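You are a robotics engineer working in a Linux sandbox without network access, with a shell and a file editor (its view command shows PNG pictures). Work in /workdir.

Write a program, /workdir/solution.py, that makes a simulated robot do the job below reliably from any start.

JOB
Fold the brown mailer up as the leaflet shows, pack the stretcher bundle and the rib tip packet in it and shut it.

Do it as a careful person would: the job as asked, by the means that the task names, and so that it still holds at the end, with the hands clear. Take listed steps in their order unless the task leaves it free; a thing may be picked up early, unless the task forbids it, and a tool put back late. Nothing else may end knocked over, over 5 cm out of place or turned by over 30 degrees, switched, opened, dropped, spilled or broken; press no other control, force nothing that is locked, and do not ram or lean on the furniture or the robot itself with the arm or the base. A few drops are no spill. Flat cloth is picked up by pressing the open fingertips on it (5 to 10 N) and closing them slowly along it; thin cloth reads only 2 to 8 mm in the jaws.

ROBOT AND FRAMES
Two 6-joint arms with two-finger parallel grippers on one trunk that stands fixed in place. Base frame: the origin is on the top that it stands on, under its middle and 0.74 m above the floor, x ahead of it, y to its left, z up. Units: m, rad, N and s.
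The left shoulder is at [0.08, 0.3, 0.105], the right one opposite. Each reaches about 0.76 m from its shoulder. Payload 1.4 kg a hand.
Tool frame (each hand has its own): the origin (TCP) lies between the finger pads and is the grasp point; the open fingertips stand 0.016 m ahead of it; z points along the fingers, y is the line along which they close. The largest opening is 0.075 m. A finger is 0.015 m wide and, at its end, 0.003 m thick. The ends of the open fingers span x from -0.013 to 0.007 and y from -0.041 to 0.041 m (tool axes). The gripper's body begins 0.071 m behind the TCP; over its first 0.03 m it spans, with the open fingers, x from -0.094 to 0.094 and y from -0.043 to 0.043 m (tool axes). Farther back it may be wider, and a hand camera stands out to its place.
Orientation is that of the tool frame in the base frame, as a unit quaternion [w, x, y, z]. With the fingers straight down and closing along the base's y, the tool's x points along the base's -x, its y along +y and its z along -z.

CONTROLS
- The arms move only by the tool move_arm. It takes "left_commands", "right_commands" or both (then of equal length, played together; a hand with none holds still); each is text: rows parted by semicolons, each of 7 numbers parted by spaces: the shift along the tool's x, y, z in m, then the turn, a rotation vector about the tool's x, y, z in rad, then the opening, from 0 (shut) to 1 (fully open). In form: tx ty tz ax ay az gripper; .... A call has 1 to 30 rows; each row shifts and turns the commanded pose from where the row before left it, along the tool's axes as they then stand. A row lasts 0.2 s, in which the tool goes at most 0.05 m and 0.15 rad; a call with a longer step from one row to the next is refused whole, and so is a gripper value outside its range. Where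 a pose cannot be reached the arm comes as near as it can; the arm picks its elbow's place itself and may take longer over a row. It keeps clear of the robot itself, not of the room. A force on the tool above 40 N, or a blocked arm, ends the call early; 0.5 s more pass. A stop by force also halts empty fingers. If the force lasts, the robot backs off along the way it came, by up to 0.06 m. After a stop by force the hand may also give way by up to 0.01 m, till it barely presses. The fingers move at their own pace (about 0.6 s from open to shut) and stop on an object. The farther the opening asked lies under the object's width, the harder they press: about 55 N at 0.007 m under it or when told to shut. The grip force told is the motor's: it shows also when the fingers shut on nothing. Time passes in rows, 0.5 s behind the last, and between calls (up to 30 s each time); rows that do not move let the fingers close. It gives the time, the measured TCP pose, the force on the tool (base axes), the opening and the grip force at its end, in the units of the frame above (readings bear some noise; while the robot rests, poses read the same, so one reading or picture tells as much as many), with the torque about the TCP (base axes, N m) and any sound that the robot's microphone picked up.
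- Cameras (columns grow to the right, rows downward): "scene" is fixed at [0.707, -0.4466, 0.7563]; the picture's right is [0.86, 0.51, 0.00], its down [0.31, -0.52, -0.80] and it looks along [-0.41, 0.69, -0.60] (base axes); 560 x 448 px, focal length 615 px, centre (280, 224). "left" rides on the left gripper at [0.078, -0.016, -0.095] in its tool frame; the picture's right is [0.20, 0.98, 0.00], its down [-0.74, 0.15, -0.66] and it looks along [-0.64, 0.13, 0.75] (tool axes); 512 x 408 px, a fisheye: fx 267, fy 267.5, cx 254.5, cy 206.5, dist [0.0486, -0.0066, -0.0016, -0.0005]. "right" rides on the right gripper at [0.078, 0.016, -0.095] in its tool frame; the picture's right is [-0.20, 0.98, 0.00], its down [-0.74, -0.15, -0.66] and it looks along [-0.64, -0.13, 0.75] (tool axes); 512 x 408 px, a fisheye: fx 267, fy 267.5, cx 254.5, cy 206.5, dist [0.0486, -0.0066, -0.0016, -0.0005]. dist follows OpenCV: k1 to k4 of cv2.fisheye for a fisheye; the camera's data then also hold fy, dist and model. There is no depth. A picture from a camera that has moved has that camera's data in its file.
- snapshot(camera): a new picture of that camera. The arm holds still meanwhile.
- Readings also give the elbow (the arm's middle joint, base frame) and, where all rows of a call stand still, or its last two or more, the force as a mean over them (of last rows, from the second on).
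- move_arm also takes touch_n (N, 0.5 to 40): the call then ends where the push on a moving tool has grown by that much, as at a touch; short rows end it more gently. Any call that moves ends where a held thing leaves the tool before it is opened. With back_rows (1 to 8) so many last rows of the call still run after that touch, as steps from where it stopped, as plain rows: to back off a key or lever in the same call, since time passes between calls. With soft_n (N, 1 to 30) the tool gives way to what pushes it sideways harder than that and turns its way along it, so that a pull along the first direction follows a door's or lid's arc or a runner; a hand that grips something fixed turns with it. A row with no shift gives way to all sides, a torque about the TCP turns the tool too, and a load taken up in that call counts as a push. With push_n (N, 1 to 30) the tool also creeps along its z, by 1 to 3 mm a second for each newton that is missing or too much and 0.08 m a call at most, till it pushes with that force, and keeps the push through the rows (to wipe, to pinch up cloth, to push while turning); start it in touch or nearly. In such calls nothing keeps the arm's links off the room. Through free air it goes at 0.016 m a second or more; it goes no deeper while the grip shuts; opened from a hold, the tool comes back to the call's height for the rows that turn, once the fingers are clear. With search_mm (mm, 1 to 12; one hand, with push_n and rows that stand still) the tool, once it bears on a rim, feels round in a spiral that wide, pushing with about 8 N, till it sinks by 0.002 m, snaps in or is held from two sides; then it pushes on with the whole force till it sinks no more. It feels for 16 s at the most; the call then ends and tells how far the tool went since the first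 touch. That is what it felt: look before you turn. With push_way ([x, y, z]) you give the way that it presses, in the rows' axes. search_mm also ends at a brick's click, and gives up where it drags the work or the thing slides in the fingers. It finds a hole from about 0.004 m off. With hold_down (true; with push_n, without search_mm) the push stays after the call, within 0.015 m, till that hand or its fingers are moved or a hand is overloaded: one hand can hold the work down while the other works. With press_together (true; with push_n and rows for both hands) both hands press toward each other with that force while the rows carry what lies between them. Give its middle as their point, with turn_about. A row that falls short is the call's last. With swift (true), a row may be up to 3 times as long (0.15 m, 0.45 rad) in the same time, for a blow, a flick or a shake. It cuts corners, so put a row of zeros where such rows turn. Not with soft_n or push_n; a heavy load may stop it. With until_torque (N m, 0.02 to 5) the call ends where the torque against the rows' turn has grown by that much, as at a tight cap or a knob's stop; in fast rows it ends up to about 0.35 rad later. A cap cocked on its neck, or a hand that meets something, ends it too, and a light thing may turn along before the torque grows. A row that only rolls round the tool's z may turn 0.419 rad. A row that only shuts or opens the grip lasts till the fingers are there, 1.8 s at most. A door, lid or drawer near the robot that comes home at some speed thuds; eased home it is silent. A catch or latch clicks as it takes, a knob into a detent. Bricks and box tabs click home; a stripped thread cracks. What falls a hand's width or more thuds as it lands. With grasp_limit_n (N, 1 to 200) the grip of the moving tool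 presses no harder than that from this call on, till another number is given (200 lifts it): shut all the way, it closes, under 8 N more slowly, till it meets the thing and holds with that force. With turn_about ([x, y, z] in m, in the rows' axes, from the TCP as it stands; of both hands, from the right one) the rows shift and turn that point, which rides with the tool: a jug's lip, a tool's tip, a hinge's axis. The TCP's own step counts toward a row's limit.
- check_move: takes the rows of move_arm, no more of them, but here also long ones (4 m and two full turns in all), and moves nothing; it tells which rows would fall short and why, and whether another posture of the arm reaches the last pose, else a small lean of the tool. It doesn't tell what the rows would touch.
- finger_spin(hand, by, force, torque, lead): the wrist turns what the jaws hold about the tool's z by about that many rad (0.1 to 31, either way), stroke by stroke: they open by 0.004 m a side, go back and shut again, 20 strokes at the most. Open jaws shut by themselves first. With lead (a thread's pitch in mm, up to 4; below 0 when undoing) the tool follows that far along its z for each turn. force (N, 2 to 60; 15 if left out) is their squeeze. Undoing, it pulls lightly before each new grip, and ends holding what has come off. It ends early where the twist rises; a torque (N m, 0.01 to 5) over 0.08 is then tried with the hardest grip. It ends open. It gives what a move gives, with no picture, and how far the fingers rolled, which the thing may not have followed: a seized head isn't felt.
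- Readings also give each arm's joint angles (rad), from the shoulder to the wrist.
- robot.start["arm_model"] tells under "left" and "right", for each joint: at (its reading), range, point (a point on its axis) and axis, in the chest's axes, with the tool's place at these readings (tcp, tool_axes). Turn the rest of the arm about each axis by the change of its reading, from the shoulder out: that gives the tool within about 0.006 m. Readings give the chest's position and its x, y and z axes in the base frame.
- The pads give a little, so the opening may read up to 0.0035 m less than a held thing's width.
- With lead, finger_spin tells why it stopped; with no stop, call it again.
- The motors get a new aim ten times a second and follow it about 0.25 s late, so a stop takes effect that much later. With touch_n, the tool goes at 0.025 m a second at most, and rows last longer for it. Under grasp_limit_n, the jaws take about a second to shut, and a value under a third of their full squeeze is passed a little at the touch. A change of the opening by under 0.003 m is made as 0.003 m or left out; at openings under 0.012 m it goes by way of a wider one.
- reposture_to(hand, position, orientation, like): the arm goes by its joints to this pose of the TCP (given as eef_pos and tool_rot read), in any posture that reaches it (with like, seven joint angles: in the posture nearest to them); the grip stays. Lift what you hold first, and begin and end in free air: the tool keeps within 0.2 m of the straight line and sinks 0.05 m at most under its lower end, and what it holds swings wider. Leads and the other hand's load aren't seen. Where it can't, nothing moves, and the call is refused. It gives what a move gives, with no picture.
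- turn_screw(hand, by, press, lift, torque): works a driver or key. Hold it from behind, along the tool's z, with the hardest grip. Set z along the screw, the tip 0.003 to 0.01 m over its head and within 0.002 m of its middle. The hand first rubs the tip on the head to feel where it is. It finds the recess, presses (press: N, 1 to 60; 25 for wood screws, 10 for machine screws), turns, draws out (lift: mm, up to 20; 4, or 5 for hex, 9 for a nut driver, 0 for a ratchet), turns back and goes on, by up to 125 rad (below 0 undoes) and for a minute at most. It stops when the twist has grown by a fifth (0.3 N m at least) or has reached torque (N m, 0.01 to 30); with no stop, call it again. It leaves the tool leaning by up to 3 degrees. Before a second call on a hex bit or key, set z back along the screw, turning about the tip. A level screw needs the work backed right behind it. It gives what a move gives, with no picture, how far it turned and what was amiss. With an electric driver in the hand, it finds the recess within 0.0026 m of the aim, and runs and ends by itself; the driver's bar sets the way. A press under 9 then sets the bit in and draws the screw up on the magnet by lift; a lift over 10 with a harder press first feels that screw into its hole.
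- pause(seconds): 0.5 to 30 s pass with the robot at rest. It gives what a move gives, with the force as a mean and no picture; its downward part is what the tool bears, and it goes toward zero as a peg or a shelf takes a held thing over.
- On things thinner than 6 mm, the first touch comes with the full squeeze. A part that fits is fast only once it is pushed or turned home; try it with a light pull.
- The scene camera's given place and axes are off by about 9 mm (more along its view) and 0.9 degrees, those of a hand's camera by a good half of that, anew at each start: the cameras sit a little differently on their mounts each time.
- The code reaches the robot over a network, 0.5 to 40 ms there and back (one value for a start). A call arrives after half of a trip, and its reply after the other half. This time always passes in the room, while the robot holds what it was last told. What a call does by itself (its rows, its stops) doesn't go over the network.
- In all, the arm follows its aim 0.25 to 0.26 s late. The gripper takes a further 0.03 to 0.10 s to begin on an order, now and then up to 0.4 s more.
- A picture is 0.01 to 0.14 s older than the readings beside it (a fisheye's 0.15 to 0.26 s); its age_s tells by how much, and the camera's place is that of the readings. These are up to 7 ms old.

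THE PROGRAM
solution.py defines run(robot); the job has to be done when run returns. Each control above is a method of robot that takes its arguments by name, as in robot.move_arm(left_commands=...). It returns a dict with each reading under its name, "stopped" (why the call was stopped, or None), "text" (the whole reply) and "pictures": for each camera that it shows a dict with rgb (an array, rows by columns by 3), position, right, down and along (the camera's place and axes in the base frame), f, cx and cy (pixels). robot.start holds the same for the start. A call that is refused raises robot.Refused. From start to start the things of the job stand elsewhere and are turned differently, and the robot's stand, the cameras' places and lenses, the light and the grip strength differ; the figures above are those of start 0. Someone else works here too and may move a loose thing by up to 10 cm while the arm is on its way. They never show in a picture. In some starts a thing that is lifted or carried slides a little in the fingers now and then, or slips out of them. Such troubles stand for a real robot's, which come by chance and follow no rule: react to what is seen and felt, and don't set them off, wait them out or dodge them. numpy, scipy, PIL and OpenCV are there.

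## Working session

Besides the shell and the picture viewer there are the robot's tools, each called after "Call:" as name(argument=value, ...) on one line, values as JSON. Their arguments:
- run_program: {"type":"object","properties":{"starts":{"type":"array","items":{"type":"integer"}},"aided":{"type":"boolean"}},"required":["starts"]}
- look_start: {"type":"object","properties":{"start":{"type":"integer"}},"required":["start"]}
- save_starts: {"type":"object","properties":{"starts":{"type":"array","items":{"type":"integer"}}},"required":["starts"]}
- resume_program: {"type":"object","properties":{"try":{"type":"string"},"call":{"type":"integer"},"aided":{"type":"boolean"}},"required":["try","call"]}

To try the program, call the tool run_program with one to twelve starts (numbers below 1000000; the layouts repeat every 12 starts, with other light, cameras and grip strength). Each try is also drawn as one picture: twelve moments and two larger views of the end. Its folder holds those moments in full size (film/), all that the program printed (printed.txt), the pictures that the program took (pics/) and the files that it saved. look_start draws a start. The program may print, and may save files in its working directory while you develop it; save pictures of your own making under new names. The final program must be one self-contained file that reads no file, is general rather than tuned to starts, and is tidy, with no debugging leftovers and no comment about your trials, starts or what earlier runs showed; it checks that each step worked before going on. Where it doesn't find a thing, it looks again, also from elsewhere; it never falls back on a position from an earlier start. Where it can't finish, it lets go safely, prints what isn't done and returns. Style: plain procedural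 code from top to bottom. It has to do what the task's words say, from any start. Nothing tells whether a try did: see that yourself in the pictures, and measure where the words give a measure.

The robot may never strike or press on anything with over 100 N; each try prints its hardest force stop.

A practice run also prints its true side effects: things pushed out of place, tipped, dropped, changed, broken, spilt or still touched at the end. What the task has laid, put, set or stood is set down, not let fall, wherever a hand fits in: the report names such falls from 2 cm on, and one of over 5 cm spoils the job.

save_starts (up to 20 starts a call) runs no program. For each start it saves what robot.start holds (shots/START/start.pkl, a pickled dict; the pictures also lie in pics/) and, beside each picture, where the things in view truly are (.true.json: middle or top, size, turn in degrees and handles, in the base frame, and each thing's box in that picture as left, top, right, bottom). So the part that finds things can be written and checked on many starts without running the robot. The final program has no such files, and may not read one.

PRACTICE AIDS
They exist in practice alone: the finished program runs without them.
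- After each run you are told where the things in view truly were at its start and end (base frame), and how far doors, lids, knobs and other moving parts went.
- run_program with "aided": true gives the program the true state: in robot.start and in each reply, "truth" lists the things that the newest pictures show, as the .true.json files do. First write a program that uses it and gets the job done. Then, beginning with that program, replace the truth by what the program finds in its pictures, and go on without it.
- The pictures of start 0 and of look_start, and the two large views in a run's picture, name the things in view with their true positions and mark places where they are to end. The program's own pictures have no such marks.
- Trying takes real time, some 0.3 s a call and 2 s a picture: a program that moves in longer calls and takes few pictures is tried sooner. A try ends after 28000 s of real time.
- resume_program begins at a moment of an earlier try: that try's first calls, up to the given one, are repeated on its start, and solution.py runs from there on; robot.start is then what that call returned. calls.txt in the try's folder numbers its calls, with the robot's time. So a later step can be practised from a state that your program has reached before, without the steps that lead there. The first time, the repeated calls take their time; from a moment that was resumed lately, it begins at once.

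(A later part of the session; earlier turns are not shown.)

```bash
cd /workdir; cat src/40_start.py src/50_walls.py
```

```text
# ---------------------------------------------------------------- getting ready

def gap_between(a, b):
    """How far apart two poses of the mailer are: m and degrees."""
    return np.linalg.norm(a[0] - b[0]), deg(np.linalg.norm(turn_of(a[1].T @ b[1])))


def best_parking(h, camera):
    """How far an arm has to swing out, so as not to hide the work from a camera."""
    points = np.stack(np.meshgrid(np.linspace(0.1, 0.4, 10), np.linspace(-0.3, 0.3, 20), (0, 0.1)), -1).reshape(-1, 3)

    def shown(angle):
        arm = fine_balls(h, ik(h, *out_of_the_way(h, angle)[:2]), 1.0)
        return unhidden(SimpleNamespace(p=np.array(camera['position']), arms=arm), points).mean() - angle / 4000

    return max(range(50, 101, 10), key=shown)


def wake(robot):
    G.robot, G.reply, G.heard = robot, robot.start, ''
    G.scene, G.edge, G.box, G.folds, G.goods = None, 0.5, None, dict.fromkeys(PANELS, 0), {}
    G.holder, G.carried, G.board = None, None, np.zeros((1, 4))
    G.offset, G.calibrated = ({h: np.zeros(6) for h in SIDE} for _ in range(2))
    G.grip = {h: 1.0 for h in SIDE}
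    G.command = {h: read_pose(h) for h in SIDE}
    G.aim = {h: Aim(*read_pose(h)) for h in SIDE}
    G.mount = {h: find_mount(h, robot.start['pictures'][h]) for h in SIDE}
    G.parking = {h: best_parking(h, robot.start['pictures']['scene']) for h in SIDE}
    for h in SIDE:
        anchor(h, parked(h))


def in_sight(h, aim, points):
    """Which points a hand's camera would show from an aim, clear of its own gripper."""
    shift, turn = G.mount[h]
    view = SimpleNamespace(camera=G.robot.start['pictures'][h], p=aim.p + aim.R @ shift, R=aim.R @ turn)
    u, v = project(view, points).T
    return (np.abs(u - 256) < 235) & (v > 15) & (v < 300) & ((v < 200) | (np.abs(u - 256) < 70) | (np.abs(u - 256) > 160))


def survey_aims(h, box, count=6):
    """Poses from which a hand's camera sees much of the blank's outline, in postures as unlike as can be."""
    points, out, _ = rim_in_room(panel_poses(box, {}), slice(None))
    beside = points + 0.005 * out
    outline = points[(first_hit(panel_poses(box, {}), box[0] + Z, unit(beside - box[0] - Z))[0] < 0)
                     & (beside[:, 0] < G.edge - 0.02)]
    random, found = np.random.default_rng(0), []
    for _ in range(2500):
        p = V(random.uniform(0.19, 0.38), box[0][1] + random.uniform(-0.2, 0.2), random.uniform(0.08, 0.14))
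        aim = Aim(p, downward(random.uniform(0, 360), random.uniform(0, 35), random.uniform(0, 360)))
        q = ik(h, aim.p, aim.R)
        joints, axes, _, _ = links(h, q)
        if joints[4, 0] > 0.17 and abs(q[0]) < 1.15 and room(h, aim) > 0.035:
            effect = np.hstack([np.cross(axes, p - joints) / 0.0015, axes / 0.007])
            found.append((in_sight(h, aim, outline).sum(), aim, effect @ effect.T))
    found = sorted(found, key=lambda f: -f[0])[:max(count, len(found) // 4)]
    known, aims = np.eye(6), []
    while found and len(aims) < count:
        _, aim, gain = found.pop(int(np.argmax([np.linalg.slogdet(known + f[2])[1] - sum(
            1 / (0.1 + np.linalg.norm(turn_of(f[1].R.T @ a.R))) for a in aims) for f in found])))
        known = known + gain
        aims.append(aim)
    return aims


def sighting(h, found):
    """A hand's joint readings, the mailer's pose in its tool frame, and the weights for that pose's errors."""
    (p, R), (c, B) = tool(h), found.box
    lever = np.eye(6)
    lever[:3, 3:] = np.cross(np.eye(3), c - p).T
    spread = 16 * found.spread[:6, :6] + lever @ np.diag([0.0015] * 3 + [0.008] * 3) ** 2 @ lever.T
    return h, read_joints(h), R.T @ (c - p), R.T @ B, np.linalg.inv(np.linalg.cholesky(spread))


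def survey(box):
    """Look at the blank with both hands."""
    sightings = []
    for h in SIDE:
        for aim in survey_aims(h, box):
            swing(h, aim)
            G.reply = G.robot.pause(seconds=0.5)
            view = look(h)
            guess = search_blank(view, heading_of(box[1]) + np.arange(-9, 10, 3), box[0])[0]
            found = fit_mailer(view, guess, {}, ANYWHERE, spans=(30, 24, 16, 10, 6, 4, 3, 3))
            if found.support > max(60, 0.7 * found.traced):
                sightings.append(sighting(h, found))
        park(h)
    return sightings


def agree(sightings, box, doubt=0.02):
    """The blank's pose and the joints' offsets with which all sightings agree best."""
    def unpacked(x):
        return (box[0] + V(x[0], x[1], 0), Rz(x[2]) @ box[1]), {'left': x[3:9], 'right': x[9:15]}

    def errors(x):
        (c, B), offset = unpacked(x)
        found = [x[:3] / doubt, x[3:] / 0.03]
        for h, q, point, axes, weights in sightings:
            p, R = fk(h, q + offset[h])
            found.append(softened(weights @ np.r_[p + R @ point - c, turn_of(R @ axes @ B.T)], 3))
        return np.concatenate(found)

    return unpacked(least_squares(errors, np.zeros(15), x_scale=0.01).x)


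def find_blank():
    """A picture of the scene camera and the blank's pose in it. Where it does not show, the arms make way."""
    for angle in (None, 100, 30):
        for h in SIDE if angle else ():
            G.parking[h] = angle
            park(h)
        view = look('scene')
        box, quality = search_blank(view)
        found = fit_mailer(view, box, {}, ANYWHERE, spans=(8, 6, 4, 3, 2))
        if quality > 0.35 and found.support > 60:
            return view, found.box
    raise Failed('the flat mailer is not in view')


def calibrate():
    """Find the joints' offsets, the blank's pose and the scene camera's."""
    for _ in range(4):
        view, before = find_blank()
        G.edge = find_table_edge(view, 0)
        sightings = survey(levelled(before))
        view, after = find_blank()
        shift, turn = gap_between(before, after)
        if shift < 0.004 and turn < 1 and all(sum(s[0] == h for s in sightings) >= 3 for h in SIDE):
            break
    else:
        raise Failed('the hands could not see the blank lying still')
    G.box, G.calibrated = agree(sightings, levelled(before))
    for h in SIDE:
        set_offset(h, G.calibrated[h])
    turn = G.box[1] @ after[1].T
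    G.scene = view.p, view.R = G.box[0] + turn @ (view.p - after[0]), turn @ view.R
    G.edge = find_table_edge(view, G.box[0][1] / 2)
    G.first = 'right' if G.box[0][1] > 0 else 'left'


# ---------------------------------------------------------------- the front and back walls

def spring(angle):
    """The moment (N m) that bends a long crease to this angle for the first time."""
    return 0.004 * angle + 0.04 * (angle > 0)


def blend(a, b, t):
    """A pose of the mailer on the way from one to another."""
    return between(Aim(*a), Aim(*b), float(np.clip(t, 0, 1)))[:2]


def points_of(box, outline):
    return box[0] + outline @ box[1].T


def free_space(points):
    """How much more room than they need points of the mailer have beside the board and, if high up, the robot."""
    posts = cdist(points[:, :2], [(0, 0), foot('left')[:2], foot('right')[:2]])
    return min(np.interp(cdist(points, G.board[:, :3]).min(), (0, 0.012, 0.02), (-0.03, -0.002, 0)),
               np.min(posts[points[:, 2] > 0.03], initial=1) - 0.056)


def find_place(box, work, sweep=None, ahead=(-2, 0, 1), turns=range(-4, 5), avoid=None):
    """The pose nearest to `box` that has room for the mailer, or the points it will `sweep`, and for some aims on it.

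    The mailer also keeps away from the balls in `avoid`."""
    (c, B), outline = G.box, outline_of(G.folds)[::3]

    def worth(change):
        p, R = box[0] + change * [1, 1, 0], Rz(change[2] / 0.12) @ box[1]
        points = sweep((p, R)) if sweep else points_of((p, R), outline)
        gaps = [free_space(points), 0 if avoid is None else gap(np.insert(points, 3, 0.025, 1), avoid)]
        for h, aim in work:
            aim = Aim(p + R @ B.T @ (aim.p - c), R @ B.T @ aim.R, None, R @ B.T @ aim.force, R @ B.T @ aim.torque)
            gaps += [room(h, aim) - 0.012, gap(fine_balls(h, ik(h, aim.p, aim.R), 0.3), G.board) - 0.006]
        return 10 * min(0, *gaps) - np.linalg.norm(change), (p, R)

    best = worth(ZERO)
    for change in sorted(itertools.product(ahead, range(-10, 11), turns), key=np.linalg.norm):
        if -np.linalg.norm(change) / 100 > best[0]:
            best = max(best, worth(V(*change) / 100), key=lambda found: found[0])
    print('   place', (1000 * (best[1][0] - box[0])).round(), round(heading_of(best[1][1]) - heading_of(box[1])), round(1000 * best[0]))  # dbg
    return best[1]


PRESS_POINTS = np.array([(x, s * y, 3) for s in (-1, 1) for x, y in
                         ((0, 200), (0, 133), (0, 75), (-35, 85), (85, 75), (-85, 75), (-85, 30), (82, 120), (-82, 120),
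                          (-170, 65), (-178, 113))]) / 1000


def pressing(point, R, box):
    return Aim(box[0] + box[1] @ point - R @ TIP, R, 0.0)


def drag_holds(target):
    """For each hand a place to press on the blank and a turn of the tool that leave room all the way to a target."""
    boxes = [blend(G.box, target, t) for t in (0, 0.5, 1)]
    turns = [downward(heading, lean, toward) for heading in range(0, 360, 45)
             for lean, toward in ((0, 0), (20, 0), (20, 70), (20, -70), (15, 140), (15, -140))]
    holds = {h: [] for h in SIDE}
    for point in PRESS_POINTS:
        if max((c + B @ point)[0] for c, B in boxes) < G.edge - 0.025:
            for h in SIDE:
                found = []
                for R in turns:
                    aims = [pressing(point, R, box) for box in boxes]
                    spare = room(h, shifted(aims[0], 0.04 * Z))
                    if spare > 0.03:
                        found.append((min(spare, *(room(h, aim) for aim in aims + [shifted(aims[2], 0.04 * Z)])), point, R, aims))
                holds[h] += [f for f in sorted(found, key=lambda f: -f[0])[:6] if f[0] > 0.03]
    best = (0, None)
    for left in holds['left']:
        for right in holds['right']:
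            span = np.linalg.norm(left[1] - right[1])
            worth = min(left[0], right[0], 0.07) + min(span, 0.3) / 5
            if span > 0.18 and worth > best[0] and all(apart(a, b) > 0.035 for a, b in zip(left[3], right[3])):
                best = worth, {'left': left[1:3], 'right': right[1:3]}
    return best[1]


def drag(holds, target, push=7.0):
    """Press on the flat blank with both hands and slide it to a target."""
    def press(box, rub, felt):
        """Each hand's hold is set right, along the axes `felt`, by where its fingers have come to rest."""
        aims = {h: pressing(*holds[h], box) for h in SIDE}
        move(0.012, **{h: [aims[h]._replace(force=rub[h] - push * Z)] for h in SIDE})
        lags = {h: aims[h].p - tool(h)[0] for h in SIDE}
        holds.update({h: (point - box[1].T @ lags[h] * felt, R) for h, (point, R) in holds.items()})
        st('press', *SIDE)
        return lags

    for h in SIDE:
        swing(h, shifted(pressing(*holds[h], G.box), 0.04 * Z))
    move(0.01, **{h: [shifted(pressing(*holds[h], G.box), -0.003 * Z)] for h in SIDE})
    for _ in range(4):
        if all(lag[2] < 0.0015 for lag in press(G.box, dict.fromkeys(SIDE, ZERO), X + Y + Z).values()):
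            break
    rub = {h: 0.6 * push * unit(pressing(*holds[h], target).p - tool(h)[0]) for h in SIDE}
    for t in (0.3, 0.6, 0.85, 1, 1):
        for h, lag in press(blend(G.box, target, t), rub, Z).items():
            rub[h] = np.clip(rub[h] + 150 * lag * [1, 1, 0], -10, 10)
    aims = {h: pressing(*holds[h], target) for h in SIDE}
    move(0.01, **{h: [aims[h]._replace(force=-push * Z / 2), shifted(aims[h], 0.04 * Z)] for h in SIDE})
    G.box = target
    for h in SIDE:
        park(h)


def drag_toward(goal):
    """Slide the blank as far toward a goal as the hands' reach and the board allow."""
    outline = outline_of(G.folds)[::3]
    needed = free_space(points_of(G.box, outline)) - 0.002
    for shift, turn in ((1, 1), (1, 0.6), (0.6, 0.6), (0.6, 0.3), (0.3, 0.3), (0.6, 0), (0.3, 0), (0, 0.3)):
        target = blend(G.box, goal, shift)[0], blend(G.box, goal, turn)[1]
        if all(free_space(points_of(blend(G.box, target, t), outline)) > needed for t in np.linspace(0.1, 1, 10)):
            holds = drag_holds(target)
            if holds:
                return drag(holds, target)
    raise Failed('the hands find no way to slide the blank')


def edge_place():
    """Where the front wall can be pinched, with room for the blank to turn there."""
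    def sweep(box):
        return np.vstack([points_of((box[0], Rz(-SIDE[G.first] * rad(turn)) @ box[1]), outline) for turn in range(0, 31, 5)])

    outline = outline_of(G.folds)[::3]
    return find_place(placed(G.first, G.edge - 0.04, 0.14, np.interp(G.edge, (0.3, 0.43), (-43, -52))), [], sweep, [0], [0])


def drag_to_edge():
    """Slide the blank until a corner of its front wall stands out over the table's edge."""
    goal = edge_place()
    for tries in range(8):
        shift, turn = gap_between(G.box, goal)
        print('drag', round(shift, 3), round(turn, 1))  # dbg
        if shift < 0.012 and turn < 3.5 + tries / 3:
            return
        drag_toward(goal)
        find_mailer()
    raise Failed('the blank could not be brought to the edge of the table')


def on_front(h, angle, y, lean, grip=None, depth=44, press=0.0, moment=0.0, box=None):
    """The aim that pinches the front wall, standing at `angle`, `depth` mm from its crease."""
    up, inward = V(cosd(angle), 0, sind(angle)), V(-sind(angle), 0, cosd(angle))
    R = frame(sind(lean) * Y - cosd(lean) * up, inward)
    torque = np.cross(-depth / 1000 * up, -press * Z) - moment * Y
    return on_box(h, V(54, y, 1.5) + depth * up, R, grip, -press * Z, torque, box=box)


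def check_pinch(h):
    p, R = tool(h)
    shift, turn = gap_between((p, R), G.aim[h])
    if not 0.001 < width(h) < 0.007:
        raise Failed('the %s hand has no hold of the card' % h)
    if shift > 0.035 or turn > 12:
        raise Failed('the %s hand is held back' % h)


def take(h, pinch, *names, distance=0.07, rise=0.0, tilted=False):
    """Look from close by, then pinch the card; `pinch` gives the aim for what is known of the mailer."""
    swing(h, shifted(backed(pinch(), distance), rise * Z))
    sight(h, *names, tilted=tilted)
    go(h, *[backed(pinch(), distance)] * (3 if rise else 1), pinch(), step=0.018)
    st('before pinch', h)
    set_grip(h, 0)
    check_pinch(h)


def leave(h, distance=0.06):
    """Stop pressing, let go, draw back and park."""
    slack = G.aim[h]._replace(force=ZERO, torque=ZERO)
    go(h, slack, slack, slack._replace(grip=max(0.45, G.grip[h])), grasp_limit_n=200)
    go(h, slack, backed(slack, distance), step=0.025)
    park(h)
    if G.holder == h:
        G.holder = None


def fold_front():
    """Fold the front wall far over and hold it there for a while, so that it then stands upright."""
    h = G.first
    if G.folds['front'] < 60:
        drag_to_edge()

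    def pinch():
        aim = on_front(h, G.folds['front'], 60, 38, 0.45)
        return aim._replace(R=aim.R @ Rz(rad(-4) * SIDE[h]))

    take(h, pinch, distance=0.066, rise=0.1)
    home = find_place(placed(h, min(0.28, G.edge - 0.04), 0.14, 0), [(h, on_front(h, a, 60, 38)) for a in (90, 145)])
    start = G.folds['front']
    go(h, *(on_front(h, a, 60, 38, press=2 + spring(a) / 0.1, moment=spring(a), box=blend(G.box, home, (a - max(40, start)) / 65))
            for a in np.arange(148, start, -5)[::-1]), step=0.02)
    st('fold', h)
    G.box, G.folds['front'] = home, 60
    check_pinch(h)
    G.reply = G.robot.pause(seconds=30)
    st('held', h)
    go(h, *(on_front(h, a, 60, 38, press=(a - 80) / 10, moment=(a - 88) / 100) for a in range(138, 87, -10)), step=0.02)
    G.folds.update({'front': 88, 'left front ear': -14, 'right front ear': -14})
    leave(h)
    observe()


def on_back_ear(h, angle, grip=None, press=0.0, moment=0.0, box=None):
    """The aim that pinches the hand's own back ear, and the wing beside it, with the back wall at `angle`."""
    up, outward = V(-cosd(angle), 0, sind(angle)), V(-sind(angle), 0, -cosd(angle))
    bent = turned(-rad(np.interp(angle, (115, 150), (0, 14))) * up)
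    R = bent @ frame(sind(57) * Y - cosd(57) * up, outward)
    torque = np.cross(0.035 * Y - 0.046 * up, -press * Z) + moment * Y
    return on_box(h, V(-54, -97, 1.5) + 46 * up - 23 * bent @ Y, R, grip, -press * Z, torque, box=box)


def back_way(h):
    return [on_back_ear(h, a, None, 3 + spring(a) / 0.1, spring(a)) for a in range(60, 156, 5)]


def rolled(h, box, angle, pivot):
    """The mailer with a hand's own side lifted, turned about a line `pivot` mm beyond its middle."""
    point, R = for_hand(h, pivot / 1000 * Y, Rx(-rad(angle)))
    return box[0] + box[1] @ (point - R @ point), box[1] @ R


def way_down(h, tipped, home):
    """The tipped mailer's poses on its way down to the table, each with the share of that way.

    Its far side is lifted first, since the table bends the ear and the flap there up into each other's way."""
    lifted = rolled(h, tipped, -8, -120)
    return [(0, lifted)] + [(t, blend(lifted, home, t)) for t in np.linspace(0.2, 1, 5)]


def back_places(h):
    """Where the blank is tipped, and where its back wall is folded; on the way the lid rises past the robot."""
    outlines = [outline_of({**G.folds, 'back': 55 * t})[::3] for t, _ in way_down(h, G.box, G.box)]

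    def sweep(raised, home):
        way = way_down(h, rolled(h, raised, 22, 141), home)
        return np.vstack([points_of(box, outline) for (_, box), outline in zip(way, outlines)])

    pinch, folding = on_back_ear(h, 0, box=rolled(h, G.box, 22, 141)), [(h, aim) for aim in back_way(h)[1::6]]
    tipping = [(h, pinch), (h, backed(pinch, 0.05))]
    usual = placed(h, min(0.29, G.edge - 0.025), 0.125, 8)
    home = find_place(usual, folding, lambda box: points_of(box, outlines[-1]))
    for _ in range(2):
        raised = find_place(placed(h, 0.315, 0.135, 12), tipping, lambda box: sweep(box, home), range(-2, 5))
        home = find_place(usual, folding, lambda box: sweep(raised, box), range(-2, 1 + int((G.edge - usual[0][0] - 0.01) * 100)))
    return raised, home


def fold_back():
    """One hand tips the blank by its front wall, so that the other can pinch the back ear and fold the wall by it."""
    h, g = G.first, OTHER[G.first]

    def handle(box, press=0.0):
        return on_front(g, 88, 0, 25, press=press, box=box)

    take(g, lambda: handle(G.box)._replace(grip=0.5))
    G.holder = g
    raised, home = back_places(h)
    go(g, *(handle(rolled(h, blend(G.box, raised, t), 25 * t, 141)) for t in np.linspace(0.2, 1, 5)), step=0.015)
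    st('raised', g)
    check_pinch(g)
    p, R = rolled(h, raised, 22, 141)
    G.box = p + (tool(g)[0] - G.aim[g].p) * [1, 1, 0], R
    G.folds.update({g + ' outer': 12, g + ' top': 6, g + ' inner': 5})
    observe(tilted=True)
    take(h, lambda: on_back_ear(h, G.folds['back'], 0.5), distance=0.05, tilted=True)
    way = [(t, max(0, G.folds['back']) * (1 - t) + 55 * t, box) for t, box in way_down(h, G.box, home)]
    move(0.012, **{h: [on_back_ear(h, a, None, 2 * t ** 3 + spring(a) / 0.1, spring(a), box) for t, a, box in way],
                   g: [handle(box, 3 * t ** 3) for t, a, box in way]})
    st('down', h, g)
    G.box = home
    G.folds.update({'back': 55, g + ' outer': 0, g + ' top': 0, g + ' inner': 0})
    check_pinch(h)
    leave(g)
    go(h, *back_way(h), step=0.02)
    st('fold', h)
    check_pinch(h)
    go(h, *(on_back_ear(h, a, press=(a - 80) / 10, moment=(a - 85) / 100) for a in range(145, 84, -10)), step=0.02)
    G.folds['back'] = 74
    leave(h)
    observe()
```

```bash
cd /workdir; cat src/60_sides.py src/70_goods.py
```

```text
# ---------------------------------------------------------------- the side walls

def pointing(heading, elevation, roll):
    """Tool axes with the fingers pointing down at `elevation` toward a heading, their broad side `roll` right of up."""
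    z = V(cosd(elevation) * cosd(heading), cosd(elevation) * sind(heading), -sind(elevation))
    right = V(sind(heading), -cosd(heading), 0)
    return frame(z, np.cross(cosd(roll) * np.cross(right, z) + sind(roll) * right, z))


def ear_way(h, wall):
    """The aims with which the shut fingertips push an ear round its crease, nearly flat against its wall."""
    s, height, radius = (1, 28, 34) if wall == 'front' else (-1, np.interp(G.folds['back'], (75, 88), (23, 27)), 31.5)
    R = pointing(78, 40, 0) if s > 0 else pointing(136, 54, -155)
    hinge = V(s * (54 + height / np.tan(rad(G.folds[wall]))), -97.3, height)
    aims = []
    for angle in (-30 if s > 0 else -26, 0, 30, 60, 90, 115, 140, 158, 172):
        out, ahead = V(-s * sind(angle), -cosd(angle), 0), V(-s * cosd(angle), sind(angle), 0)
        point = hinge + (radius + 8 * (angle < 0)) * out - 4 * ahead
        aims.append(on_box(h, point, R, 0.0, 290 / radius * spring(max(angle, 0)) * ahead, tip=TIP))
    return aims


def holding(g, box=None, press=8.0):
    """The aim of the hand that holds the front wall upright."""
    return on_front(g, 88, -50, 35, press=press, box=box)


def hold_at(g, box):
    """Slide the mailer to a place by its front wall and hold it down there."""
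    if G.holder == OTHER[g]:
        leave(G.holder)
    if not G.holder:
        take(g, lambda: holding(g, press=0)._replace(grip=0.5))
        G.holder = g
    go(g, holding(g, press=0), *(holding(g, blend(G.box, box, t), 0) for t in (0.33, 0.67, 1)), holding(g, box), step=0.02)
    check_pinch(g)
    G.box = box
    observe()


def set_down_at(g, box):
    """Leave the mailer at a place."""
    shift, turn = gap_between(G.box, box)
    if shift > 0.015 or turn > 6:
        hold_at(g, box)
    if G.holder:
        leave(G.holder)
        observe()


def beside(h, aim, out, up):
    """An aim shifted out to the hand's own side of the mailer, and up (mm)."""
    return shifted(aim, G.box[1] @ V(0, out * SIDE[h], up) / 1000)


def fold_ear(h, wall):
    swing(h, beside(h, ear_way(h, wall)[0], 70, 24))
    sight(h)
    way = ear_way(h, wall)
    go(h, way[0], step=0.02)
    st('at ear', h)
    go(h, *way[1:], step=0.01)
    st('ear', h)
    square = way[4]._replace(force=ZERO)
    go(h, way[6]._replace(force=way[6].force / 2), square, beside(h, square, 70, 24), step=0.015)
    G.folds['%s %s ear' % (h, wall)] = 90


# The inner fingertip's way round a side flap: its x, y and z and the opening (mm), the fingers' elevation and
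# their tilt toward the front wall (degrees), and the push along y and z (N).
SCOOP = ((6, -245, 22, 0, 30, 0, 0, 0), (6, -197, 18, 0, 30, 0, 0, 0), (6, -180, 68, 0, 30, 0, 1, 1),
         (6, -160, 85, 20, 32, 0, 1, 1), (6, -145, 93, 42, 35, 0, 1, 0.5), (6, -128, 98, 62, 39, 0, 1.2, 0.5),
         (6, -100, 100, 62, 46, 0, 1.5, 0), (6, -76, 95, 62, 48, 0, 1.5, -1), (6, -64, 87, 56, 50, 0, 0.5, -1.5),
         (6, -62, 75, 50, 62, 0, 0.5, -2), (6, -190, 100, 62, 52, 0, 0, 0))
OVER = ((8, -180, 88, 62, 68, 18, 0, 0), (8, -145, 90, 62, 64, 18, 0.5, 0), (8, -112, 100, 62, 56, 18, 1.2, 0),
        (8, -76, 95, 62, 52, 18, 1.5, -1))
OVER_CURLED = ((8, -150, 92, 70, 42, 18, 0, 0), (8, -120, 92, 70, 41, 18, 0, 0), (8, -88, 92, 70, 41, 18, 1.5, 0),
               (8, -57, 92, 68, 44, 18, 2.5, 0))
DOWN = ((8, -64, 86, 55, 52, 18, 0.5, -1.5), (8, -62, 73, 48, 65, 18, 0.5, -2), (6, -62, 55, 43, 80, 15, 0.5, -3),
        (4, -64, 38, 40, 90, 10, 0, -2), (3, -68, 28, 35, 90, 7, 0, -1), (3, -81, 28, 22, 90, 7, 0, 0))


def roll_aim(h, x, y, z, opening, elevation, tilt, *push):
    R = Ry(rad(tilt)) @ pointing(np.interp(elevation, (40, 60), (85, 90)), elevation, 90)
    return on_box(h, (x, y, z), R, opening / 75, V(0, *push), tip=TIP + opening / 2000 * Y)


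def side_place(h):
    """Where a hand can fold the ears and the flap on its own side."""
    box = placed(h, min(0.26, G.edge - 0.08), *((0.09, 10) if h == G.first else (0.03, 15)))
    aims = [beside(h, ear_way(h, wall)[k], out, out / 3) for wall in ('front', 'back') for k, out in ((0, 70), (0, 0), (4, 70), (4, 0), (8, 0))]
    aims += [beside(h, roll_aim(h, *SCOOP[k]), 0, up) for k, up in ((0, 45), (0, 0), (9, 0), (-1, 0))]
    return find_place(box, [(OTHER[h], holding(OTHER[h]))] + [(h, aim) for aim in aims])


def fold_ears(h):
    hold_at(OTHER[h], side_place(h))
    fold_ear(h, 'front')
    fold_ear(h, 'back')
    park(h)
    if h == G.first:
        G.folds['back'] = 56
    expect({h + ' front ear': 90, h + ' back ear': 90})


def lift_flap(h):
    """Get under the side flap while the other hand tips the mailer, and curl it, so that it stays up by itself."""
    g, G.heard = OTHER[h], ''
    if min(G.folds[h + ' front ear'], G.folds[h + ' back ear']) < 60:
        fold_ears(h)
    hold_at(g, side_place(h))
    swing(h, beside(h, roll_aim(h, *SCOOP[0]), 0, 45))
    level = G.box
    sight(h)
    way = [roll_aim(h, *point) for point in SCOOP]
    go(g, holding(g, level, 0), holding(g, rolled(h, level, 17, 141 if h == G.first else 101), 0.5), step=0.015)
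    st('rolled', g)
    go(h, *way[:2], step=0.015)
    go(g, holding(g, level), step=0.015)
    st('level', h, g)
    go(h, *way[2:-1], step=0.013)
    st('curl', h)
    go(h, *way[8:5:-1], way[-1], step=0.015)
    park(h)
    G.folds[h + ' top'] = 30
    expect({h + ' outer': 48})


def tip_on_box(h):
    """Where the middle between the fingertips is in the mailer's frame (mm), written for the right hand."""
    (p, R), (c, B) = tool(h), G.box
    return for_hand(h, 1000 * B.T @ (p + R @ TIP - c), R)[0]


def on_wall(h, y, z, opening, push=0):
    """The aim with the fingers astride a side wall."""
    return roll_aim(h, 3, y + opening / 2, z, opening, 90, 7, 0, -push)


def squeeze(h):
    """Squeeze the inner wall upright. Its tabs scrape over the floor and stick, so the grip is eased and renewed."""
    go(h, on_wall(h, -96, 31, 0), step=0.01)
    for _ in range(6):
        set_grip(h, 0, grasp_limit_n=200)
        st('squeezed %.0fN' % G.reply[h + '_gripper_force'], h)
        if width(h) < 0.011:
            return
        set_grip(h, 0, grasp_limit_n=8)
        st('eased %.0fN' % G.reply[h + '_gripper_force'], h)


def seat_tabs(h):
    """Squeeze the side wall and rub it down with a light grip, until its tabs click."""
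    for _ in range(4):
        squeeze(h)
        wall = tip_on_box(h)[1]
        set_grip(h, 0, grasp_limit_n=13)
        for push in (23, 30):
            if 'click' not in G.heard and width(h) < 0.012:
                go(h, *[on_wall(h, wall, 28, 0, push)] * 2, step=0.005)
                st('rubbed %.0fN' % G.reply[h + '_gripper_force'], h)
        go(h, on_wall(h, wall, 28, 0), step=0.01)
        set_grip(h, 0.22, grasp_limit_n=200)
        st('opened', h)
        if 'click' in G.heard:
            break
    go(h, on_wall(h, wall, 31, 23), on_wall(h, wall, 88, 24), step=0.02)


def on_far_ear(h, angle, grip=None, press=0.0):
    """The aim that pinches the hand's own back ear from above, with the back wall at `angle`."""
    up, inward = V(-cosd(angle), 0, sind(angle)), V(sind(angle), 0, cosd(angle))
    R = frame(sind(39) * Y - cosd(39) * up, inward)
    return on_box(h, V(-54, -126, 1.5) + 44 * up, R, grip, -press * Z, np.cross(0.035 * Y - 0.042 * up, -press * Z))


def roll_way(h):
    return [roll_aim(h, *point) for point in (OVER if G.folds[h + ' inner'] < 40 else OVER_CURLED) + DOWN]


def rolling_work(h):
    way = roll_way(h)
    return [(h, aim) for aim in (backed(way[0], 0.03), *way[::3], on_wall(h, -96, 28, 0, 30))]


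def square_back(g):
    """Hold the back wall upright, since its ear would else keep the first side wall from clicking home."""
    work = [(g, holding(g)), (g, backed(on_far_ear(g, 55), 0.06)), (g, on_far_ear(g, 88)), *rolling_work(OTHER[g])]
    set_down_at(g, find_place(placed(g, min(0.28, G.edge - 0.04), -0.035, 27), work))
    take(g, lambda: on_far_ear(g, G.folds['back'], 0.5), 'back', distance=0.06)
    G.holder = g
    go(g, *(on_far_ear(g, a, press=6) for a in np.linspace(G.folds['back'], 89, 4)), step=0.015)
    st('square', g)
    G.folds['back'] = 87
    observe()


def roll_flap(h):
    """Roll the side flap over the ears, until the fingers stand astride the wall."""
    g = OTHER[h]
    if h == G.first:
        square_back(g)
    else:
        hold_at(g, find_place(side_place(h), [(g, holding(g)), *rolling_work(h)]))
    swing(h, backed(roll_way(h)[0], 0.03))
    sight(h)
    way = roll_way(h)
    go(h, *way[:4], step=0.013)
    st('over', h)
    go(h, *way[4:9], step=0.01)
    st('astride', h)
    follow(h, way[8:])
    if tip_on_box(h)[2] > 45:
        raise Failed('the fingers did not get astride the side wall')
    G.folds[h + ' outer'] = 90
    if h != G.first:
        leave(g)


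def lock_side(h):
    """Roll the side flap in and press its tabs home."""
    if 'click' not in G.heard:
        roll_flap(h)
        G.folds.update({h + ' outer': 51, h + ' top': 52, h + ' inner': 63})
        seat_tabs(h)
        if 'click' not in G.heard:
            raise Failed('the side wall did not click home')
    G.folds.update({h + ' outer': 90, h + ' top': 83, h + ' inner': 97, 'back': 88})
    park(h)
    if G.holder:
        leave(G.holder)
    observe()


# ---------------------------------------------------------------- the goods

# Each good's size and that of its coloured mark (m), its x in the mailer (mm), and the hand's lean as it lays it there.
Good = namedtuple('Good', 'size mark place lean')
GOODS = {'rib tip packet': Good(V(0.07, 0.045, 0.019), V(0.07, 0.018), -19, 13),
         'stretcher bundle': Good(V(0.144, 0.022, 0.018), V(0.058, 0.022), 23, -5)}
BOARD = 0.009


def patches(strength, levels):
    """The outlines of what stands out in a map, for several ideas of how much it has to."""
    for level in levels:
        shown = cv2.morphologyEx(np.uint8(strength > level), cv2.MORPH_CLOSE, np.ones((5, 5)))
        yield from cv2.findContours(shown, cv2.RETR_EXTERNAL, cv2.CHAIN_APPROX_SIMPLE)[0]


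def spot_good(name, view, floor=BOARD):
    """A good's pose, from its mark: the packet's red stripe or the bundle's yellow band. None if it does not show."""
    size, mark = GOODS[name][:2]
    top, cell, packet = floor + size[2], 0.0015, 'packet' in name
    rgb, points = from_above(view, top, cell)
    r, g, b = np.moveaxis(rgb, -1, 0) / (rgb.sum(-1) + 30)
    strength = (r - g) * (r - g > 2 * (g - b)) if packet else (g - b - 0.03) * (r - g > -0.02)
    best = (1, None)
    for contour in patches(strength * (points[..., 0] < G.edge + 0.02) * (points[..., 0] > -0.08), (0.11, 0.135, 0.16, 0.19, 0.23)):
        m = cv2.moments(cv2.convexHull(contour))
        if m['m00'] * cell ** 2 < mark.prod() / 3:
            continue
        spread, axes = np.linalg.eigh(np.array([[m['mu02'], m['mu11']], [m['mu11'], m['mu20']]]) / m['m00'])
        middle = points[0, 0] + cell * V(m['m01'], m['m10'], 0) / m['m00']
        B = Rz(np.arctan2(axes[1, 1], axes[0, 1]))
        flank = 0 if packet else size[2] * (view.p - middle) @ B[:, 1] / (view.p - middle)[2]
        misfit = np.linalg.norm(cell * (np.sqrt(12 * spread[::-1]) + 1) - mark - V(0, abs(flank))) / 0.018

        # Beside the stripe lies a white label, and on both sides of the band the black rods.
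        beside = np.array([(x, s * 0.02, 0) if packet else (s * 0.05, x / 8, 0) for s in (1, -1) for x in (-0.025, 0.025)])
        near, own = (sample(view.rgb, project(view, middle + spots[None] @ B.T))[0] for spots in (beside, 0.4 * beside * X))
        tint = (np.ptp(near, axis=1) / (near.max(1) + 20)).reshape(2, 2).mean(1)
        light = near.sum(1).reshape(2, 2).mean(1) / (own.sum(1).mean() + 1)
        if misfit < best[0] and (tint.min() < 0.3 and light[tint.argmin()] > 0.95 if packet else light.min() < 0.55 and light.max() < 0.9):
            aside = np.sign(tint[1] - tint[0]) * (size[1] - mark[1]) if packet else -flank
            best = misfit, (middle + aside / 2 * B[:, 1] - size[2] / 2 * Z, B)
    return best[1]


def lookouts():
    """Hands and aims from which the whole table in front of the robot can be searched."""
    return [(h, Aim(*for_hand(h, V(x, y, 0.15), downward(heading, 5)), 1.0))
            for x, y, heading in ((0.26, -0.5, -45), (0.12, -0.53, -90), (0.27, -0.15, 140)) for h in SIDE]


def search_good(name):
    """Find a good with the scene camera, or else with the hands' cameras."""
    G.goods[name] = spot_good(name, look('scene'))
    for h, aim in lookouts():
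        if G.goods[name] is None and clearance(h, ik(h, aim.p, aim.R), 1.0, things_in_the_way()) > 0.01:
            swing(h, aim)
            G.goods[name] = spot_good(name, look(h)) or spot_good(name, look('scene'))
            park(h)
    if G.goods[name] is None:
        raise Failed('the %s is nowhere to be seen' % name)


def find_goods():
    """Find the goods, and by them their board."""
    for name in GOODS:
        search_good(name)
    a, b = (pose[0] * [1, 1, 0] for pose in G.goods.values())
    along = unit(b - a)
    G.board = np.array([(*(p + side * np.cross(Z, along) + BOARD / 2 * Z), BOARD / 2)
                        for p in np.linspace(a - 0.035 * along, b + 0.086 * along, 22) for side in np.linspace(-0.05, 0.05, 9)])


def gripping(pose, pitch, along, grip=None):
    """The aim that holds a good across its width, the fingertips just above its underside."""
    c, B = pose
    R = B @ Ry(rad(180 - pitch))
    return Aim(c + B @ V(along, 0, -0.007) - R @ TIP, R, grip)


def packed_pose(name, way):
    """The pose in which a good meets the mailer's floor, its length pointing to the left (1) or right (-1)."""
    (size, _, x, lean), (c, B) = GOODS[name], G.box
    point = V(x / 1000, -way * (0.072 - size[0] / 2) / 2, CARD + size[2] / 2 + size[1] / 2 * abs(sind(lean)))
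    return c + B @ point, B @ Ry(rad(lean)) @ Rz(rad(90 * way))


def picking(h, pose, hold):
    """The balls that an arm fills on its way down to a good."""
    aim = gripping(pose, *hold)
    return np.vstack([fine_balls(h, ik(h, aim.p + height * Z, aim.R), 1.0) for height in (0, 0.04, 0.085)])


def best_grip(name, obstacles):
    """The hand, its hold on a good and the way round to lay it that leave the arm most room."""
    (c, B), found = G.goods[name], []
    holds = [(0, 0), (10, 0), (20, 0)] if 'packet' in name else [(0, -0.03), (5, -0.015), (12, 0), (20, 0), (20, 0.015), (25, 0.03)]
    for h, turn, hold, way in itertools.product(SIDE, (0, np.pi), holds, (1, -1)):
        pose = c, B @ Rz(turn)
        aims = gripping(pose, *hold), gripping(packed_pose(name, way), *hold)
        spare = [room(h, shifted(aim, height * Z)) for aim in aims for height in (0, 0.085)]
        spare += [3 * gap(picking(h, pose, hold), obstacles) - 0.02]
        found.append((min(*spare, 0.05) - abs(hold[1]) / 3 - abs(hold[0] - 12) / 3000, h, pose, hold, way))
    return max(found, key=lambda f: f[0])[1:]


def packing_place():
    """Where the mailer is in easy reach, and out of the way of the hand that picks up a good."""
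    g = OTHER[G.first]
    hands = np.vstack([picking(*best_grip(name, G.board - V(0, 0, 1, 0))[:3]) for name in G.goods])
    return find_place(lid_place(G.first, -15), [(g, holding(g))], avoid=hands)


def hover_over(name):
    """Bring a hand over a good and look, until it is seen right below."""
    h = None
    for _ in range(6):
        before, (h, pose, hold, way) = h, best_grip(name, mailer_balls())
        if before not in (None, h):
            park(before)
        swing(h, shifted(gripping(pose, *hold, 1.0), 0.07 * Z))
        G.goods[name] = seen = spot_good(name, look(h))
        if seen is None:
            park(h)
            search_good(name)
        elif np.linalg.norm(seen[0] - pose[0]) < 0.012 and abs(seen[1][:, 0] @ pose[1][:, 0]) > cosd(10):
            return h, (seen[0], seen[1] @ Rz(np.pi * (seen[1][:, 0] @ pose[1][:, 0] < 0))), hold, way
    raise Failed('no hand could get over the %s' % name)


def is_held(h, name):
    return abs(width(h) - GOODS[name].size[1] + 0.001) < 0.006


def pick_up(h, name, pose, hold):
    """Feel for what the good lies on, grip it just above that and lift it."""
    aim = gripping(pose, *hold, min(1.0, GOODS[name].size[1] / 0.075 + 0.4))
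    go(h, shifted(aim, 0.025 * Z), step=0.02)
    aim = shifted(aim, (G.aim[h].p - tool(h)[0]) * [1, 1, 0])
    go(h, shifted(aim, -0.009 * Z), step=0.008)
    st('down', h)
    rise = tool(h)[0][2] - aim.p[2]
    if rise < 0.008:
        go(h, shifted(aim, (rise + 0.002) * Z))
        set_grip(h, 0, grasp_limit_n=30)
    if rise >= 0.008 or not is_held(h, name):
        set_grip(h, aim.grip)
    G.carried = h, name, G.aim[h]
    go(h, shifted(G.aim[h], 0.085 * Z), step=0.02)
    return is_held(h, name)


def lay_in(h, name, hold, way):
    """Carry a good over the mailer, lower it to the floor and let go."""
    aim = gripping(packed_pose(name, way), *hold)
    swing(h, backed(aim, 0.1), GOODS[name].size[0] / 2 + abs(hold[1]))
    if not is_held(h, name):
        return
    sight(h)
    aim = gripping(packed_pose(name, way), *hold)
    go(h, backed(aim, 0.06), step=0.015)
    aim = shifted(aim, (G.aim[h].p - tool(h)[0]) * [1, 1, 0])
    go(h, shifted(aim, -0.003 * Z), step=0.01)
    st('laid', h)
    set_grip(h, (width(h) + 0.008) / 0.075)
    go(h, backed(aim, 0.09), step=0.015)


def is_packed(name):
    (c, B), (p, R), size = G.box, G.goods[name], GOODS[name].size
    reach = np.abs(B.T @ (p - c)) + np.abs(B.T @ R) @ size / 2
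    print('reach', reach.round(3), (B.T @ (p - c)).round(3))  # dbg
    return reach[0] < 0.056 and reach[1] < 0.092


def pack(name):
    set_down_at(OTHER[G.first], packing_place())
    for _ in range(5):
        h, pose, hold, way = hover_over(name)
        dbg_good(name, h, hold, way, pose)  # dbg
        if pick_up(h, name, pose, hold):
            lay_in(h, name, hold, way)
        G.carried = None
        set_grip(h, G.grip[h] or 0.5, grasp_limit_n=200)
        G.goods[name] = spot_good(name, look(h), CARD)
        park(h)
        if G.goods[name] is None:
            search_good(name)
        observe()
        if is_packed(name):
            del G.goods[name]
            return
    raise Failed('the %s could not be laid in the mailer' % name)
```

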